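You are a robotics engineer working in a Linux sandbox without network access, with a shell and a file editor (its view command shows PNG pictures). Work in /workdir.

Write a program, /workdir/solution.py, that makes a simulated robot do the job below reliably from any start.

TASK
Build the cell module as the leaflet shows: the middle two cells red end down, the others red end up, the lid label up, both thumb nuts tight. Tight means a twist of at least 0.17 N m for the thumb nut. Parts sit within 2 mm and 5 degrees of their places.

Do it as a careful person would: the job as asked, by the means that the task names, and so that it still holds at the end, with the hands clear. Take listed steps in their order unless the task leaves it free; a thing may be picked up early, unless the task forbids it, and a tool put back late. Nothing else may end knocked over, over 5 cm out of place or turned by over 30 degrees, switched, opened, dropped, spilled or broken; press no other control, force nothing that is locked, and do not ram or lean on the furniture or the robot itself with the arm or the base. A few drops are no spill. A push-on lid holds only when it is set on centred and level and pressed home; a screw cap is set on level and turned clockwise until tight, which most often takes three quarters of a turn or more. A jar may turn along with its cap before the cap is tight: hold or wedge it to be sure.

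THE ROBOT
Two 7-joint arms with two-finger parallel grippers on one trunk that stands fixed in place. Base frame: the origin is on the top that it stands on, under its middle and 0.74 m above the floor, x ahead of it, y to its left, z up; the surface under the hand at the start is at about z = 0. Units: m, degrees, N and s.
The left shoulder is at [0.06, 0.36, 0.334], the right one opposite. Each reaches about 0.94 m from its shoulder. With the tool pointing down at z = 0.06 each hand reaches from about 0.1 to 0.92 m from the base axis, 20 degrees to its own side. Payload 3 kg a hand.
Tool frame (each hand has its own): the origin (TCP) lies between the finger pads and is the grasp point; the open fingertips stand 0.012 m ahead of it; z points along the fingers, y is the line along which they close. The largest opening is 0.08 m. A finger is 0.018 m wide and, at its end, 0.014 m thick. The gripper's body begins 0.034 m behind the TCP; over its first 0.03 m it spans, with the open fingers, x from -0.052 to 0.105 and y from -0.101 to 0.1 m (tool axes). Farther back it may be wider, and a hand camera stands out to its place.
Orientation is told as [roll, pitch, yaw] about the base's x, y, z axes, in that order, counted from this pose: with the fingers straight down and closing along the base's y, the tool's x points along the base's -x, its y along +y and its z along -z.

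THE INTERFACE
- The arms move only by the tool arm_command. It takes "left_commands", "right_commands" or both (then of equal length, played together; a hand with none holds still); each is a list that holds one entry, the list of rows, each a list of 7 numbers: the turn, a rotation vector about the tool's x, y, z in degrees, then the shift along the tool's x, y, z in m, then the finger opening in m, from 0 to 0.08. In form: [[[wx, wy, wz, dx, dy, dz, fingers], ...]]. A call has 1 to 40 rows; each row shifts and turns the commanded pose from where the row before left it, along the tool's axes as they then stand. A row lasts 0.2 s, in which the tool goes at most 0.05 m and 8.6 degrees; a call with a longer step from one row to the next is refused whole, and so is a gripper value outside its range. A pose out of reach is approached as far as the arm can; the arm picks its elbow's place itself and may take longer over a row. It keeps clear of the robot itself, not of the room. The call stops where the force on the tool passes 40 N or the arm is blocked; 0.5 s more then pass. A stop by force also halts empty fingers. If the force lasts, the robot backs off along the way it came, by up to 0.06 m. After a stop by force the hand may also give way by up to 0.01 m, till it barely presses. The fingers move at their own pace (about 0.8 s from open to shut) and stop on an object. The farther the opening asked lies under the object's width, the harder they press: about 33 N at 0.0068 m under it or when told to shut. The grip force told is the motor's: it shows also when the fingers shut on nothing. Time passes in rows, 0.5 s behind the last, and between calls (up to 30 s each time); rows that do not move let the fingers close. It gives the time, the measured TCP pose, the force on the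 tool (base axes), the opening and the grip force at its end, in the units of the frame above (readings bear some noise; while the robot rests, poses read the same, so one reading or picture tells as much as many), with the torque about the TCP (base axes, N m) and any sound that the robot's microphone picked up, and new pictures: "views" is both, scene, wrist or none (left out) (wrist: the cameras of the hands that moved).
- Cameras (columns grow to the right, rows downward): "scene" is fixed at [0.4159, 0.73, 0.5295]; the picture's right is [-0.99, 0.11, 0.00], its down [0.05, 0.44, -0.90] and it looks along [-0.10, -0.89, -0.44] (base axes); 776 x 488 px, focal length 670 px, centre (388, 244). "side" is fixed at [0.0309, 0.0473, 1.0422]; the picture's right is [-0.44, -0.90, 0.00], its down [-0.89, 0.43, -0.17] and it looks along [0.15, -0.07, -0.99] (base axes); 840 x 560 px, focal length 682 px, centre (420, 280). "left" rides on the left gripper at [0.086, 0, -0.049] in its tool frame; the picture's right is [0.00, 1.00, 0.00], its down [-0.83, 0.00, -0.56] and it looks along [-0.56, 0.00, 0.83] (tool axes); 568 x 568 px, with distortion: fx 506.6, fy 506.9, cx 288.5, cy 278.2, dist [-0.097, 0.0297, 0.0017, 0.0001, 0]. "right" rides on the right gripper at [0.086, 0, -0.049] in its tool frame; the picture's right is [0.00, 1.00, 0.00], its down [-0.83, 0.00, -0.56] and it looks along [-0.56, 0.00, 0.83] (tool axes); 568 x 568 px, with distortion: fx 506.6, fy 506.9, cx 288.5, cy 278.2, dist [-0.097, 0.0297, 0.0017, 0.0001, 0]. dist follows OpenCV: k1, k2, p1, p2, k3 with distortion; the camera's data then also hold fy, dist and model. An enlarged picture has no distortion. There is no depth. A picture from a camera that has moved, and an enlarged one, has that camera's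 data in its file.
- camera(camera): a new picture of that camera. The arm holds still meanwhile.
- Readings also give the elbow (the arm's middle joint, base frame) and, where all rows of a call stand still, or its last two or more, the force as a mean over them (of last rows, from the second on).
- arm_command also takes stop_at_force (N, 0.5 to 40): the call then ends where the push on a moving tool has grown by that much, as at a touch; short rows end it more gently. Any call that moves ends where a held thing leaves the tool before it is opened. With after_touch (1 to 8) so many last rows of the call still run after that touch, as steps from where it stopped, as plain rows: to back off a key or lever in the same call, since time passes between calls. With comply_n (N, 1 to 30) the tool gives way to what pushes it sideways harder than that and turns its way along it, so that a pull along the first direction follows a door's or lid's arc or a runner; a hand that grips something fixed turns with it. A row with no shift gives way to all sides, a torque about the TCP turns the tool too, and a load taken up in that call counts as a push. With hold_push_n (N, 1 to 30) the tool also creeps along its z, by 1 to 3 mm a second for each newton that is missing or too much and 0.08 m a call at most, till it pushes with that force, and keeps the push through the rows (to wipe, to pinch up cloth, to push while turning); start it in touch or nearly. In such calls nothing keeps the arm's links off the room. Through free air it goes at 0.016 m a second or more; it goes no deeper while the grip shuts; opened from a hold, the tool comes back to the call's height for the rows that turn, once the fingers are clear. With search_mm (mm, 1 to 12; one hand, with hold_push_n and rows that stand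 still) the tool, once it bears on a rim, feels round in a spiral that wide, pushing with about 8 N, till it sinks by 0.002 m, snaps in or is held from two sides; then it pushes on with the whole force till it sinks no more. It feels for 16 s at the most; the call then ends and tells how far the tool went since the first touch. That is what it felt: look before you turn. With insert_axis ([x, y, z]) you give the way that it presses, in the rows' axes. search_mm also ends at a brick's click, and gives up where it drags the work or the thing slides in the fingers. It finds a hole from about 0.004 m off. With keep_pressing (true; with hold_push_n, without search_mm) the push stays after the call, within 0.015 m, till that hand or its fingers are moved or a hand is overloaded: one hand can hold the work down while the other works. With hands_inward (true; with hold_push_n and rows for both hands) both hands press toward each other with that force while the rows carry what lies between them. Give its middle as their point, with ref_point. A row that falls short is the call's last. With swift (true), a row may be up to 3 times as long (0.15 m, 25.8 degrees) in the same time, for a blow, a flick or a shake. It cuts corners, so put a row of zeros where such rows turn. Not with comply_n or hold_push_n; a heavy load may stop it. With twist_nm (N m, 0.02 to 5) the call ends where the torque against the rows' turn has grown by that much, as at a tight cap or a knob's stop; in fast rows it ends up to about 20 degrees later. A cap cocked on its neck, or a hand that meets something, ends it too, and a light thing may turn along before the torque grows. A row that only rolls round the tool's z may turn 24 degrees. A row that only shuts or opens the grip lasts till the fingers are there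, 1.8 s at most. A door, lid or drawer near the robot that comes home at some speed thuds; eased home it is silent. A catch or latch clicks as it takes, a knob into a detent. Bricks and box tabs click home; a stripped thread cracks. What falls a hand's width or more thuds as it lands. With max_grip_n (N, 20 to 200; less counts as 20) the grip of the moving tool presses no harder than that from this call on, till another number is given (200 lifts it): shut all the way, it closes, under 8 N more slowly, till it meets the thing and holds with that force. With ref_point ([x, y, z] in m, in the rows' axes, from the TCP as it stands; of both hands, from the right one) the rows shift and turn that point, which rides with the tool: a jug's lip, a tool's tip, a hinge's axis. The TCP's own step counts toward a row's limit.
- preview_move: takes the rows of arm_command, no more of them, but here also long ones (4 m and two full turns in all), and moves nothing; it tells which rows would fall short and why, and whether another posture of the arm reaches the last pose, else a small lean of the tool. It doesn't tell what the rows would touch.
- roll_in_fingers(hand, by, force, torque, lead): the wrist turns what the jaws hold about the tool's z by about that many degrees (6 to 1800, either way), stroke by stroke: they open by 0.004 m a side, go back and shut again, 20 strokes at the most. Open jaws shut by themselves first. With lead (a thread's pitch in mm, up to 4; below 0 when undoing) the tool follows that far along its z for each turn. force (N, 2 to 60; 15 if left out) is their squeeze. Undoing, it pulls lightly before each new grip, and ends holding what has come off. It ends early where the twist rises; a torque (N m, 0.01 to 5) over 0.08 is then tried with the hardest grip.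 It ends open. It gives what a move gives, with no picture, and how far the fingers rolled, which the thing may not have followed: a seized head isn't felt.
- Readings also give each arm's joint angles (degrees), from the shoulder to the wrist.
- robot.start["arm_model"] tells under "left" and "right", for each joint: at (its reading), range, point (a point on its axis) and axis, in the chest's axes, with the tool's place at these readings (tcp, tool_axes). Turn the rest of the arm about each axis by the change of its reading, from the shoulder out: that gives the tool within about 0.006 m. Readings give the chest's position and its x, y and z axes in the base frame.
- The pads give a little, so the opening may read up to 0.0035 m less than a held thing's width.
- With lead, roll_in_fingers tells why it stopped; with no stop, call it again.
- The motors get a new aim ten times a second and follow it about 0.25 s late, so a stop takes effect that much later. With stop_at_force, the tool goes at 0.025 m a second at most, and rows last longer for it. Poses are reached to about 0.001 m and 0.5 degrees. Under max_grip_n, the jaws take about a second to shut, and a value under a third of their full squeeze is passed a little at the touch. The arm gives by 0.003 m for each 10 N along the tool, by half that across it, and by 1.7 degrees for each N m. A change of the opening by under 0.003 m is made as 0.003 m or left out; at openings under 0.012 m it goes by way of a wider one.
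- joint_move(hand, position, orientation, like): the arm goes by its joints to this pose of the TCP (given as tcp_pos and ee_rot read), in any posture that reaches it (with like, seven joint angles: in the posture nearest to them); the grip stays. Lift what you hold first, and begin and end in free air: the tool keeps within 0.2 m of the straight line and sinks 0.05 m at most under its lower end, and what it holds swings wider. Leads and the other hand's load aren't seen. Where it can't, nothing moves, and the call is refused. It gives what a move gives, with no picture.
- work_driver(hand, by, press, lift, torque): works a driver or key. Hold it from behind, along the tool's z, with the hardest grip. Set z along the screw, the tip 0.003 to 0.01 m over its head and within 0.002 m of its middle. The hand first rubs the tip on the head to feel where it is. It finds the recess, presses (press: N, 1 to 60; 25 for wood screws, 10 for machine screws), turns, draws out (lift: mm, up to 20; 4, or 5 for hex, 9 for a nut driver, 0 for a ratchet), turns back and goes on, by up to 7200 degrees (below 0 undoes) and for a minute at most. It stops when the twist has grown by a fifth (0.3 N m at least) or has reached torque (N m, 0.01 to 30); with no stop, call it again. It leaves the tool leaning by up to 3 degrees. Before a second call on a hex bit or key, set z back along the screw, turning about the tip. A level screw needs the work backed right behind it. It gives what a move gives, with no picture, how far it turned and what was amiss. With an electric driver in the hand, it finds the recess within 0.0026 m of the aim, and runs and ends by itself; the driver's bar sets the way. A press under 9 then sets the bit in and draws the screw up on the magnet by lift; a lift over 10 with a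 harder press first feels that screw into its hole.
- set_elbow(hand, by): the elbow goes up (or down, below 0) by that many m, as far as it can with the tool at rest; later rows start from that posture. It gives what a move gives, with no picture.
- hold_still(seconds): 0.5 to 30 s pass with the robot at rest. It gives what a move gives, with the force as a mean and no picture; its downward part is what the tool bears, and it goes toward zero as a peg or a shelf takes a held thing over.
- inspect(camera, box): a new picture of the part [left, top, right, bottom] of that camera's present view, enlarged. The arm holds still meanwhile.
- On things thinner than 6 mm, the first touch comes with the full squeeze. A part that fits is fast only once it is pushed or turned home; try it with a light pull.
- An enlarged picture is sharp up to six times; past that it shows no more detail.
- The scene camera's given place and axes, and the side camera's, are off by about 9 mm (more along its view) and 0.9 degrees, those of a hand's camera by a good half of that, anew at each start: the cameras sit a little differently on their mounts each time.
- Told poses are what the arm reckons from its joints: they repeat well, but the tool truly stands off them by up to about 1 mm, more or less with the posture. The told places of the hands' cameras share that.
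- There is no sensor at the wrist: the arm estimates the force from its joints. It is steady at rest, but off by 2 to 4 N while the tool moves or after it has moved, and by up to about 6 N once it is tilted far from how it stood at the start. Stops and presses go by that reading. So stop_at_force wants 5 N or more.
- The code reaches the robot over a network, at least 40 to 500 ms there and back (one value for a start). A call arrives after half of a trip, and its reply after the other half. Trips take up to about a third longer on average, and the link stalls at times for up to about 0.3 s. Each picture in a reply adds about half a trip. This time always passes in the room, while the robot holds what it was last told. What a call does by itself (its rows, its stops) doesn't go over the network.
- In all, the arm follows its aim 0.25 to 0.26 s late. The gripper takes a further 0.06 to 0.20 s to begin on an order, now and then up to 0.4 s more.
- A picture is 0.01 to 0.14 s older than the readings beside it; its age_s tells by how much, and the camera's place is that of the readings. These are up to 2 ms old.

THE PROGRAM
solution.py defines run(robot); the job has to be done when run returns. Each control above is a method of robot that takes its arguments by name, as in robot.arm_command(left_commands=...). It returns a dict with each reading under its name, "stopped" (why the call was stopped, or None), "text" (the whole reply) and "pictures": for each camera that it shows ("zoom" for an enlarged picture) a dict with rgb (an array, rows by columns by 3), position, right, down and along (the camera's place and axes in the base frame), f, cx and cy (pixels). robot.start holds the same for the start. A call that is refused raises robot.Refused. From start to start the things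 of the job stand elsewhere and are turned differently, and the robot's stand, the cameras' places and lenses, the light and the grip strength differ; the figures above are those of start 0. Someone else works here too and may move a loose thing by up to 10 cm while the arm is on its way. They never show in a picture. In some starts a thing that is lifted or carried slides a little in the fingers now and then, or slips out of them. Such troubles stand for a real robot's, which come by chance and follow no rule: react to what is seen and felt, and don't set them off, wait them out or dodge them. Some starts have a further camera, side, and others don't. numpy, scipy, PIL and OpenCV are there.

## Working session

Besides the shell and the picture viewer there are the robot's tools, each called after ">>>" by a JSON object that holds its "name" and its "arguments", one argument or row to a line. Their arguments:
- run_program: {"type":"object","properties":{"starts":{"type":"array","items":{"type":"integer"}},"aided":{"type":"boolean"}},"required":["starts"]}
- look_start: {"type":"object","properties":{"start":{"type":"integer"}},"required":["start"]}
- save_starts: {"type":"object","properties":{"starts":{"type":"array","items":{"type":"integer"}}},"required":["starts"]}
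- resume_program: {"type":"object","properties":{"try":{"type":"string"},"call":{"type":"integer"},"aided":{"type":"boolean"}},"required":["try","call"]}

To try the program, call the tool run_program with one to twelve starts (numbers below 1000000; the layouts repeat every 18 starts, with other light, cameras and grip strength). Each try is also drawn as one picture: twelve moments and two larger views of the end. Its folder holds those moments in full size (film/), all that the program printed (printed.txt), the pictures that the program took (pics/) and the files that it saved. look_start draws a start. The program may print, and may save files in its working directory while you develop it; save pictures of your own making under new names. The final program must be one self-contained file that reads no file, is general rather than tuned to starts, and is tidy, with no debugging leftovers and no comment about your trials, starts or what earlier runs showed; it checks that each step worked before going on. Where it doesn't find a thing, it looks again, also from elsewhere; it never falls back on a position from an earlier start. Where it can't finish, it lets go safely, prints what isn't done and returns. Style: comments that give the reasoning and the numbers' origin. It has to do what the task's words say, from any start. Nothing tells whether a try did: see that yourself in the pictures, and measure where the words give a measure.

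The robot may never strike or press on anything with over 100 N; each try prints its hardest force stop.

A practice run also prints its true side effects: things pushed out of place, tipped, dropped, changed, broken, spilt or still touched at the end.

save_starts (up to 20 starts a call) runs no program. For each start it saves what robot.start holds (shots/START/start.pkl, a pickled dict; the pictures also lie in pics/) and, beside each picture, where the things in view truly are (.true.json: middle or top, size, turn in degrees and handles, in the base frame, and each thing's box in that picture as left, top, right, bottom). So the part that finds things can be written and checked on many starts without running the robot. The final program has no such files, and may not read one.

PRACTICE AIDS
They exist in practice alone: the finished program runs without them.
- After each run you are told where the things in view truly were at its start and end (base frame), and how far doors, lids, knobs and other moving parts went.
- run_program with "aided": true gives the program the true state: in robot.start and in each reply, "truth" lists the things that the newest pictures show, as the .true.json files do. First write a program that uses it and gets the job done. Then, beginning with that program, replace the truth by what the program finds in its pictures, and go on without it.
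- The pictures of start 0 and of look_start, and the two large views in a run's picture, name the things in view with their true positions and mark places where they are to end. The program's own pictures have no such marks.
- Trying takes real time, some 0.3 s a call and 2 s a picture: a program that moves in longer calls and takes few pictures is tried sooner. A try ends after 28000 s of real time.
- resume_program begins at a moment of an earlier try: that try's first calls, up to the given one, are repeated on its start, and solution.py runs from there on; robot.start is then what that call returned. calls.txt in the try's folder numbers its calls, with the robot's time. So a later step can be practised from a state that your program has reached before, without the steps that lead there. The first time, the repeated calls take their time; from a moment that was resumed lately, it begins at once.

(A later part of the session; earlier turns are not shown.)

View /workdir/runs/028_start38/film.png

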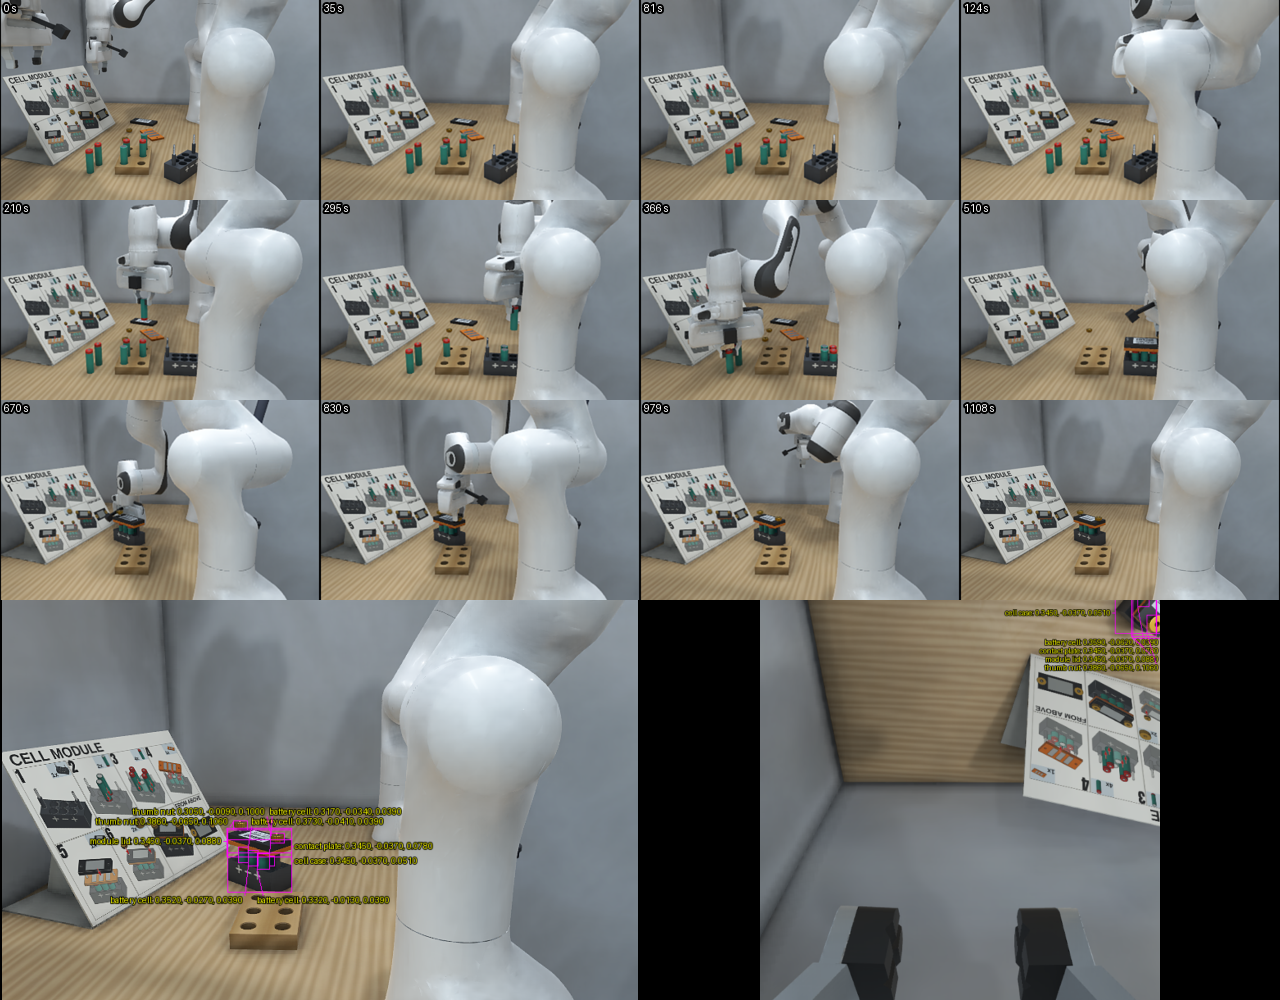

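```bash
cd /workdir; cat dev/x_b2.py | head -40; grep -rh -i "preview" runs/027_start30/printed.txt runs/027_start30/log.txt 2>/dev/null | head; cat runs/027_start30/printed.txt | cut -c1-400 | head -20
```

```text
def run(robot):
    rig=Rig(robot); h=[h for h in HANDS if rig.tool(h)[2,3]<.25][0]; top=rig.aim[h]; print(h,top[:3,3],np.round(rig.joints(h)/DEG))
    foot=rig.arms['left'].foot; cell=np.array([.1185,.2603,.063]); out=unit((cell-foot)*(1,1,0)); yaw=-60*DEG; first=[1]
    def rows(a,b,op):
        st=inv(a)@b; return [np.r_[Rotation.from_matrix(st[:3,:3]).as_rotvec(degrees=True),st[:3,3],op].tolist()]
    for back,dz,lean,op in [(0,0,60,37),(6,0,60,37),(10,0,60,37),(14,0,60,37),(6,0,60,30),(6,0,50,37),(6,0,70,37),(6,0,80,37),(6,6,60,37),(6,0,40,37)]:
        rig.opening[h]=op*1e-3
        goal=tool_pose(cell+out*back*1e-3+UP*dz*1e-3,yaw,lean*DEG); up=pose(goal[:3,3]*(1,1,0)+UP*.188,goal[:3,:3])
        rig.glide(h,up)
        t=robot.preview_move(**{h+'_commands':[rows(rig.aim[h],goal,op*1e-3)]})['text']
        f=rig.glide(h,goal,stop_at_force=9); e=(rig.tool(h)[:3,3]-goal[:3,3])*1e3
        x=[l for l in rig.now['text'].split('\n') if not l.startswith(('left','right','chest','clock'))]
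        print((back,dz,lean,op),f,'out %.1f dz %.1f'%(e@out,e[2]),'|',t[:330 if first[0] else 90].replace('\n',' '),'|',str(x)[:300 if first[0] else 40]); first[0]=0
        rig.glide(h,up)
right [0.1194 0.2606 0.1878] [  43.   24.   39. -123.  109.  154.   79.]
(0, 0, 60, 37) it fell short out -0.5 dz 89.9 | right hand would fall short: row 1 (row 1: the arm would meet the robot's body; short by 0.09 m and 0.0 degrees; no clear posture reaches the last pose from here; it does with the tool turned by [26.0, 15.0, 0.0] degrees about the base axes) | []
(6, 0, 60, 37) None out 0.2 dz 0.2 | every row is in reach | []
(10, 0, 60, 37) None out 1.0 dz -0.5 | every row is in reach | []
(14, 0, 60, 37) None out 0.5 dz -0.1 | every row is in reach | []
(6, 0, 60, 30) None out 0.3 dz -0.1 | every row is in reach | []
(6, 0, 50, 37) None out 0.5 dz -0.2 | every row is in reach | []
(6, 0, 70, 37) None out 0.2 dz -0.1 | every row is in reach | []
(6, 0, 80, 37) stopped in row 6 (right hand): the arm was blocked (hand on something outside); the commanded pose is now the measured one out -2.1 dz 28.2 | every row is in reach | ['the right wrist leant on something, up
(6, 6, 60, 37) None out 0.3 dz -0.2 | every row is in reach | ['hardest press of base, trunk or arm so
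(6, 0, 40, 37) None out 1.2 dz 0.1 | every row is in reach | ['hardest press of base, trunk or arm so
```

```bash
cd /workdir; cat src/p1_arm.py
```

```text
# ---------------------------------------------------------------- the arms' kinematics and shape

# Modified Denavit-Hartenberg rows (a, d, alpha) that reproduce robot.start["arm_model"].
LINKS = [(0, 0.333, 0), (0, 0, -90), (0, 0.316, 90), (0.0825, 0, 90), (-0.0825, 0.384, -90),
         (0, 0, 90), (0.088, 0, 90)]
LINK_STEPS = [pose((a, 0, 0), turn(0, alpha * DEG)) @ pose((0, 0, d)) for a, d, alpha in LINKS]
TOOL_STEP = pose((0, 0, 0.207), turn(2, 135 * DEG))
# The readings count some joints the other way round and two of them from another zero.
JOINT_SIGNS = {"left": np.array([-1, 1, -1, -1, -1, -1, -1]), "right": np.array([1, 1, 1, -1, 1, -1, 1])}
JOINT_ZEROS = np.array([0, 0, 0, 0, 0, 180, 45])


def beads(a, b, radius, count):
    """A row of spheres (x, y, z, radius) from a to b."""
    return [(*p, radius) for p in np.linspace(a, b, count)]


# Spheres round each link in its own frame, from the shoulder to the tool (which the seventh link
# rides with). The hand's follow the task's figures and the pictures of it.
LINK_SPHERES = [np.array(s, float) for s in (
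    [(0, 0, -0.19, 0.062), (0, 0, -0.13, 0.062), (0, -0.04, -0.07, 0.06), (0, -0.07, 0, 0.06)],
    [(0, 0, 0.07, 0.06), (0, 0, 0, 0.06), (0, -0.07, 0.035, 0.06), (0, -0.13, 0, 0.06), (0, -0.18, 0, 0.06)],
    [(0, 0, -0.09, 0.06), (0.035, 0.03, -0.045, 0.06), (0.0825, 0.055, 0, 0.06)],
    [(0, 0, 0, 0.06), (0, 0, 0.055, 0.06), (-0.045, 0.04, 0.03, 0.06), (-0.0825, 0.1, 0, 0.06)],
    [(0, 0, -0.22, 0.06), (0, 0.035, -0.18, 0.055), (0, 0.07, -0.13, 0.043), (0, 0.085, -0.07, 0.043),
     (0, 0.08, 0, 0.055), (0, 0.03, 0, 0.052)],
    [(0, 0, 0.005, 0.052), (0.045, 0.005, 0, 0.052), (0.088, 0.04, 0, 0.048), (0.088, -0.015, 0, 0.05)])]
HAND_SPHERES = np.array(
    [(0, 0, -0.135, 0.05), (-0.012, -0.07, -0.122, 0.028), (0.012, -0.07, -0.122, 0.028)]
    + beads((0, -0.084, -0.054), (0, 0.084, -0.054), 0.022, 9)
    + beads((0, -0.08, -0.08), (0, 0.08, -0.08), 0.027, 7)
    + beads((0, -0.075, -0.1), (0, 0.075, -0.1), 0.03, 5)
    + beads((-0.036, -0.025, -0.058), (-0.036, 0.025, -0.058), 0.02, 3)
    + beads((0.035, 0, -0.083), (0.07, 0, -0.064), 0.011, 3) + [(0.086, 0, -0.053, 0.024)])


def finger_spheres(opening):
    """Fingers 18 mm wide and 14 mm thick whose tips stand 12 mm ahead of the TCP."""
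    out = []
    for side in (-1, 1):
        y = side * (opening / 2 + 0.007)
        for x in (-0.003, 0.003):
            out += beads((x, y, 0.005), (x, y, -0.006), 0.007, 2)
        out += beads((0, y + side * 0.006, -0.016), (0, y + side * 0.009, -0.03), 0.011, 2)
    return np.array(out)


class Arm:
    """Joint angles are kept in the links' own counting, in radians, one posture to a row."""

    def __init__(self, hand, start):
        model = start["arm_model"][hand]
        self.signs = JOINT_SIGNS[hand]
        self.shoulder = np.add(start["chest position"], model["point"][0])
        self.foot = self.shoulder - UP * LINKS[0][1]
        # The left arm is the right one's mirror image; these axes are the links' sideways ones.
        self.mirror = np.ones((7, 3))
        if hand == "left":
            self.mirror[np.arange(7), [1, 2, 1, 2, 1, 2, 1]] = -1
        self.low, self.high = np.sort(self.joints(np.transpose(model["range"])), axis=0)

    def joints(self, reading):
        return (self.signs * np.asarray(reading) + JOINT_ZEROS) * DEG

    def reading(self, q):
        return (q / DEG - JOINT_ZEROS) * self.signs

    def frames(self, q):
        """The poses of the first six links and of the tool."""
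        out, frame = [], pose(self.foot)
        for step, angle in zip(LINK_STEPS, np.moveaxis(q, -1, 0)):
            frame = frame @ step @ pose(axes=turn(2, angle))
            out.append(frame)
        return out[:6] + [frame @ TOOL_STEP]

    def spheres(self, q, at_tool):
        """Centres for each posture, radii, and the link that each sphere belongs to."""
        shapes = [shape * (*mirror, 1) for shape, mirror in zip(LINK_SPHERES + [HAND_SPHERES], self.mirror)]
        shapes[6] = np.vstack([shapes[6], at_tool])
        centres = [apply(frame, shape[:, :3]) for frame, shape in zip(self.frames(q), shapes)]
        return (np.concatenate(centres, -2), np.concatenate([shape[:, 3] for shape in shapes]),
                np.repeat(np.arange(7), [len(shape) for shape in shapes]))

    def solve(self, tools, last):
        """All postures for tool poses and angles of the last joint: shape (..., 4, 7), NaN if none.

        With the last joint given, the wrist's centre is known. Its distance from the shoulder sets
        the elbow, the shoulder's direction sets joints 5 and 6, and what is left are Euler angles.
        """
        sixth = tools @ inv(TOOL_STEP) @ pose(axes=turn(2, -last)) @ inv(LINK_STEPS[6])
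        axes = sixth[..., :3, :3]
        seen = np.einsum("...ji,...j->...i", axes, self.shoulder - sixth[..., :3, 3])
        side, upper, fore = LINKS[3][0], LINKS[2][1], LINKS[4][1]
        a, b = np.hypot(side, upper), np.hypot(side, fore)
        out = []
        with np.errstate(invalid="ignore"):
            inner = np.arccos((a * a + b * b - (seen ** 2).sum(-1)) / (2 * a * b))
            q4 = inner + np.arctan2(upper, side) + np.arctan2(fore, side) - 2 * np.pi
            across = side - side * np.cos(q4) - upper * np.sin(q4)
            along = side * np.sin(q4) - upper * np.cos(q4) - fore
            bend = np.arcsin(seen[..., 2] / across)
        for q5 in (bend, np.pi - bend):
            q6 = np.arctan2(along, across * np.cos(q5)) - np.arctan2(seen[..., 1], seen[..., 0])
            third = axes
            for i, angle in ((5, q6), (4, q5), (3, q4)):
                third = third @ turn(2, -angle) @ LINK_STEPS[i][:3, :3].T
            for sign in (1, -1):
                out.append(np.stack([np.arctan2(sign * third[..., 1, 2], sign * third[..., 0, 2]),
                                     sign * np.arccos(np.clip(third[..., 2, 2], -1, 1)),
                                     np.arctan2(sign * third[..., 2, 1], -sign * third[..., 2, 0]),
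                                     q4, q5, q6, last + 0 * q4], -1))
        middle = (self.low + self.high) / 2
        return (np.stack(out, -2) - middle + np.pi) % (2 * np.pi) - np.pi + middle

    def slack(self, q):
        """The angle to the nearest joint limit."""
        return np.nan_to_num(np.minimum(q - self.low, self.high - q).min(-1), nan=-1)

    def follow(self, q, tool):
        """The postures that the least joint motion leads to from q, for a tool pose close by."""
        for _ in range(3):
            frames = np.stack(self.frames(q), 1)
            axes, now = frames[..., :3, 2], frames[:, -1]
            levers = now[:, None, :3, 3] - frames[..., :3, 3]
            slopes = np.concatenate([np.cross(axes, levers), axes], -1)
            twist = Rotation.from_matrix(tool[:3, :3] @ np.swapaxes(now[:, :3, :3], 1, 2)).as_rotvec()
            miss = np.hstack([tool[:3, 3] - now[:, :3, 3], twist])
            normal = np.swapaxes(slopes, 1, 2) @ slopes + 1e-5 * np.eye(6)
            q = q + (slopes @ np.linalg.solve(normal, miss[..., None]))[..., 0]
        return q


# ---------------------------------------------------------------- the room, and ways through it

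@dataclass
class Solid:
    """A box with rounded-on padding; with no size along some axes it is a rod or a ball."""
    frame: np.ndarray
    half: np.ndarray
    pad: float = 0.0

    def __post_init__(self):
        self.into = inv(self.frame)

    def distance(self, points):
        out = np.abs(points @ self.into[:3, :3].T + self.into[:3, 3]) - self.half
        return np.sqrt((np.maximum(out, 0) ** 2).sum(-1)) - self.pad


def box(low, high, pad=0.0, frame=np.eye(4)):
    return Solid(frame @ pose(np.add(low, high) / 2), np.subtract(high, low) / 2, pad)


def table(height=0.0):
    return box((-3, -3, -1), (3, 3, height))


def least_gap(solids, centres, radii):
    flat = centres.reshape(-1, 3)
    nearest = np.full(len(flat), 1.0)
    for solid in solids:
        nearest = np.minimum(nearest, solid.distance(flat))
    return (nearest.reshape(centres.shape[:-1]) - radii).min(-1)


# The trunk, measured in the pictures: its round foot, the bracket on it, the mast and the head.
TRUNK = [box((-0.02, -0.02, 0), (0.02, 0.02, 0.03), 0.025),
         box((-0.095, -0.03, 0.06), (0.075, 0.03, 0.095)),
         box((0, 0, 0), (0, 0, 0.8), 0.02, pose((0, 0, 0.09), turn(1, -12.3 * DEG))),
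         box((-0.22, -0.09, 0.84), (-0.07, 0.09, 1.0))]
CLUTTER = 0.115      # all loose things lie lower: the posts, the tallest, reach 0.1025
# Kept free round the links and round the hand's body; then toward the robot's body and its other arm,
# where the arm's own control would halt or refuse a move.
ARM_PAD, HAND_PAD, SELF_PAD, OTHER_PAD = 0.02, 0.003, 0.008, 0.021
JOINT_SLACK = 3 * DEG
DICE = np.random.default_rng(0)


class Planner:
    """Finds postures and joint paths for one arm while the other one stands still."""

    def __init__(self, arm, other, other_q, furniture):
        # Nothing is known of what is behind the robot, so the arms stay out of there.
        self.arm, self.furniture = arm, [*furniture, box((-3, -3, -1), (-0.3, 3, 3))]
        self.other = other.spheres(other_q, finger_spheres(0.08))[:2]
        self.body = TRUNK + [box((-0.04, 0, 0), (0, 0, 0.1), 0.1, pose(a.foot)) for a in (arm, other)]

    def room_gap(self, centres, radii, pads, solids):
        return np.minimum(least_gap(self.body, centres, radii) - SELF_PAD,
                          least_gap(self.furniture + solids, centres, radii + pads))

    def other_gap(self, centres, radii):
        nearest = (cdist(centres.reshape(-1, 3), self.other[0]) - self.other[1]).min(1)
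        return (nearest.reshape(centres.shape[:-1]) - radii).min(-1) - OTHER_PAD

    def hand_gap(self, tools, at_tool, solids):
        """Room left round the hand alone, which needs no posture to be known."""
        shape = np.vstack([HAND_SPHERES * (*self.arm.mirror[6], 1), at_tool])
        pads = HAND_PAD * (np.arange(len(shape)) < len(HAND_SPHERES))
        centres = apply(tools, shape[:, :3])
        return np.minimum(self.room_gap(centres, shape[:, 3], pads, solids), self.other_gap(centres, shape[:, 3]))

    def gap(self, q, at_tool, solids):
        """Room left round the links and the hand, for each posture; below 0 means too close."""
        centres, radii, link = self.arm.spheres(q, at_tool)
        pads = np.where(link < 6, ARM_PAD, HAND_PAD)
        pads[len(pads) - len(at_tool):] = 0
        moving = link >= 2
        # Links that are three joints apart can meet, and so can the hand and the forearm's thick end.
        thick = np.isin(np.arange(len(link)), np.flatnonzero(link == 4)[:3])
        i, j = np.nonzero((link[:, None] - link >= 3) | (link == 6)[:, None] & thick)
        to_self = np.linalg.norm(centres[:, i] - centres[:, j], axis=-1) - radii[i] - radii[j] - SELF_PAD
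        return np.min([to_self.min(1), self.other_gap(centres, radii),
                       self.room_gap(centres[:, moving], radii[moving], pads[moving], solids)], 0)

    def posture(self, tools, at_tool, solids, near):
        """Cost and posture at the first pose from which the tool can go on through the others.

        The first pose is where a journey ends, so it has to clear all clutter. None if there is none.
        """
        arm = self.arm
        q = arm.solve(tools[0], np.arange(arm.low[6], arm.high[6], 3 * DEG)).reshape(-1, 7)
        # From a wrist that is turned right over, the arm's own control may find no way back.
        q = q[(arm.slack(q) > JOINT_SLACK) & (np.abs(q[:, 4]) < 110 * DEG)]
        if not len(q):
            return None
        chain = [q]
        for tool in tools[1:]:
            chain.append(arm.follow(chain[-1], tool))
        chain = np.stack(chain, 1)
        slack = arm.slack(chain).min(1)
        # The arm is at ease with the elbow over the line from shoulder to wrist, far from its limits.
        cost = (0.5 * np.abs(q[:, 2]) + 0.5 * np.abs(q[:, 4]) + 0.15 * np.abs(q - near).sum(1)
                + np.maximum(0, 1 - slack / (25 * DEG)) * 1.5 + np.abs(np.diff(chain, axis=1)).max((1, 2), initial=0))
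        reached = np.abs(arm.frames(chain[:, -1])[-1] - tools[-1]).max((1, 2)) < 1e-3
        order = [i for i in np.argsort(cost) if slack[i] > JOINT_SLACK and reached[i]]
        for batch in (order[:6], order[6::2]):
            if batch:
                gap = self.gap(chain[batch].reshape(-1, 7), at_tool, solids).reshape(len(batch), -1).min(1)
                aloft = self.gap(q[batch], at_tool, [table(CLUTTER)])
                total = np.where(np.minimum(gap, aloft) >= 0, cost[batch], np.inf)
                if np.isfinite(total.min()):
                    return total.min(), q[batch[total.argmin()]]
        return None

    def route(self, start, goal, at_tool, plain=True):
        """Postures from start to goal that are joined by free straight joint moves, or None.

        Plain ways and wide berths are tried first. Near its ends a path may be as tight as the ends are.
        """
        ends = np.array([start, goal])
        for berth, search in ((0.025, False), (0.01, False), (0.02, True), (0, False), (0.008, True), (0, True)):
            solids = [table(CLUTTER - berth)]
            at_ends = self.gap(ends, at_tool, solids)

            def free_part(a, b):
                steps = np.linspace(a, b, int(np.abs(b - a).max() / (3 * DEG)) + 2)
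                eased = (at_ends + 0.04 * np.abs(steps[:, None] - ends).max(2)).min(1)
                blocked = np.flatnonzero(self.gap(steps, at_tool, solids) < np.minimum(berth, eased) - 0.004)
                return (b, True) if not len(blocked) else (steps[max(0, blocked[0] - 3)], False)

            paths = [self.explore(start, goal, free_part)] if search else self.arches(start, goal) if plain else []
            for path in paths:
                if path and (search or all(free_part(a, b)[1] for a, b in zip(path, path[1:]))):
                    return path
        return None

    def arches(self, start, goal):
        """The plain ways: straight on, over a raised midpoint, or up, across and down."""
        yield [start, goal]
        vias = np.array([start, (start + goal) / 2, goal])
        for _ in range(5):
            vias = np.vstack([self.arm.follow(q[None], raised(self.arm.frames(q)[-1], 0.04)) for q in vias])
            for chosen in ([1], [0], [2], [0, 2]):
                if self.arm.slack(vias[chosen]).min() > JOINT_SLACK:
                    yield [start, *vias[chosen], goal]

    def explore(self, start, goal, free_part):
        """Two random trees grow toward each other; the path found is then pulled taut."""

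        def grow(tree, toward):
            branch = min(tree, key=lambda b: np.abs(b[-1] - toward).sum())
            end, arrived = free_part(branch[-1], toward)
            tree.append(branch + [end])
            return tree[-1], arrived

        trees, found = ([[start]], [[goal]]), []
        for i in range(250):
            sample = np.clip(start + DICE.random() * (goal - start) + DICE.normal(0, 0.2 + i / 200, 7),
                             self.arm.low + JOINT_SLACK, self.arm.high - JOINT_SLACK)
            one = grow(trees[i % 2], sample)[0]
            two, arrived = grow(trees[1 - i % 2], one[-1])
            if arrived:
                found = one + two[-2::-1] if i % 2 == 0 else two + one[-2::-1]
                break
        path = found[:1]
        while len(found) > 1:
            ahead = next(k for k in range(len(found) - 1, 0, -1) if k == 1 or free_part(found[0], found[k])[1])
            found = found[ahead:]
            path.append(found[0])
        for share, k in itertools.product((0.5, 0.5, 0.25, 0.25, 0.12), range(1, len(path) - 1)):
            for joints in (slice(0, 2), slice(2, 4), slice(4, 7)):
                nearer = path[k].copy()
                nearer[joints] += share * ((path[k - 1] + path[k + 1]) / 2 - path[k])[joints]
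                if free_part(path[k - 1], nearer)[1] and free_part(nearer, path[k + 1])[1]:
                    path[k] = nearer
        return path
```

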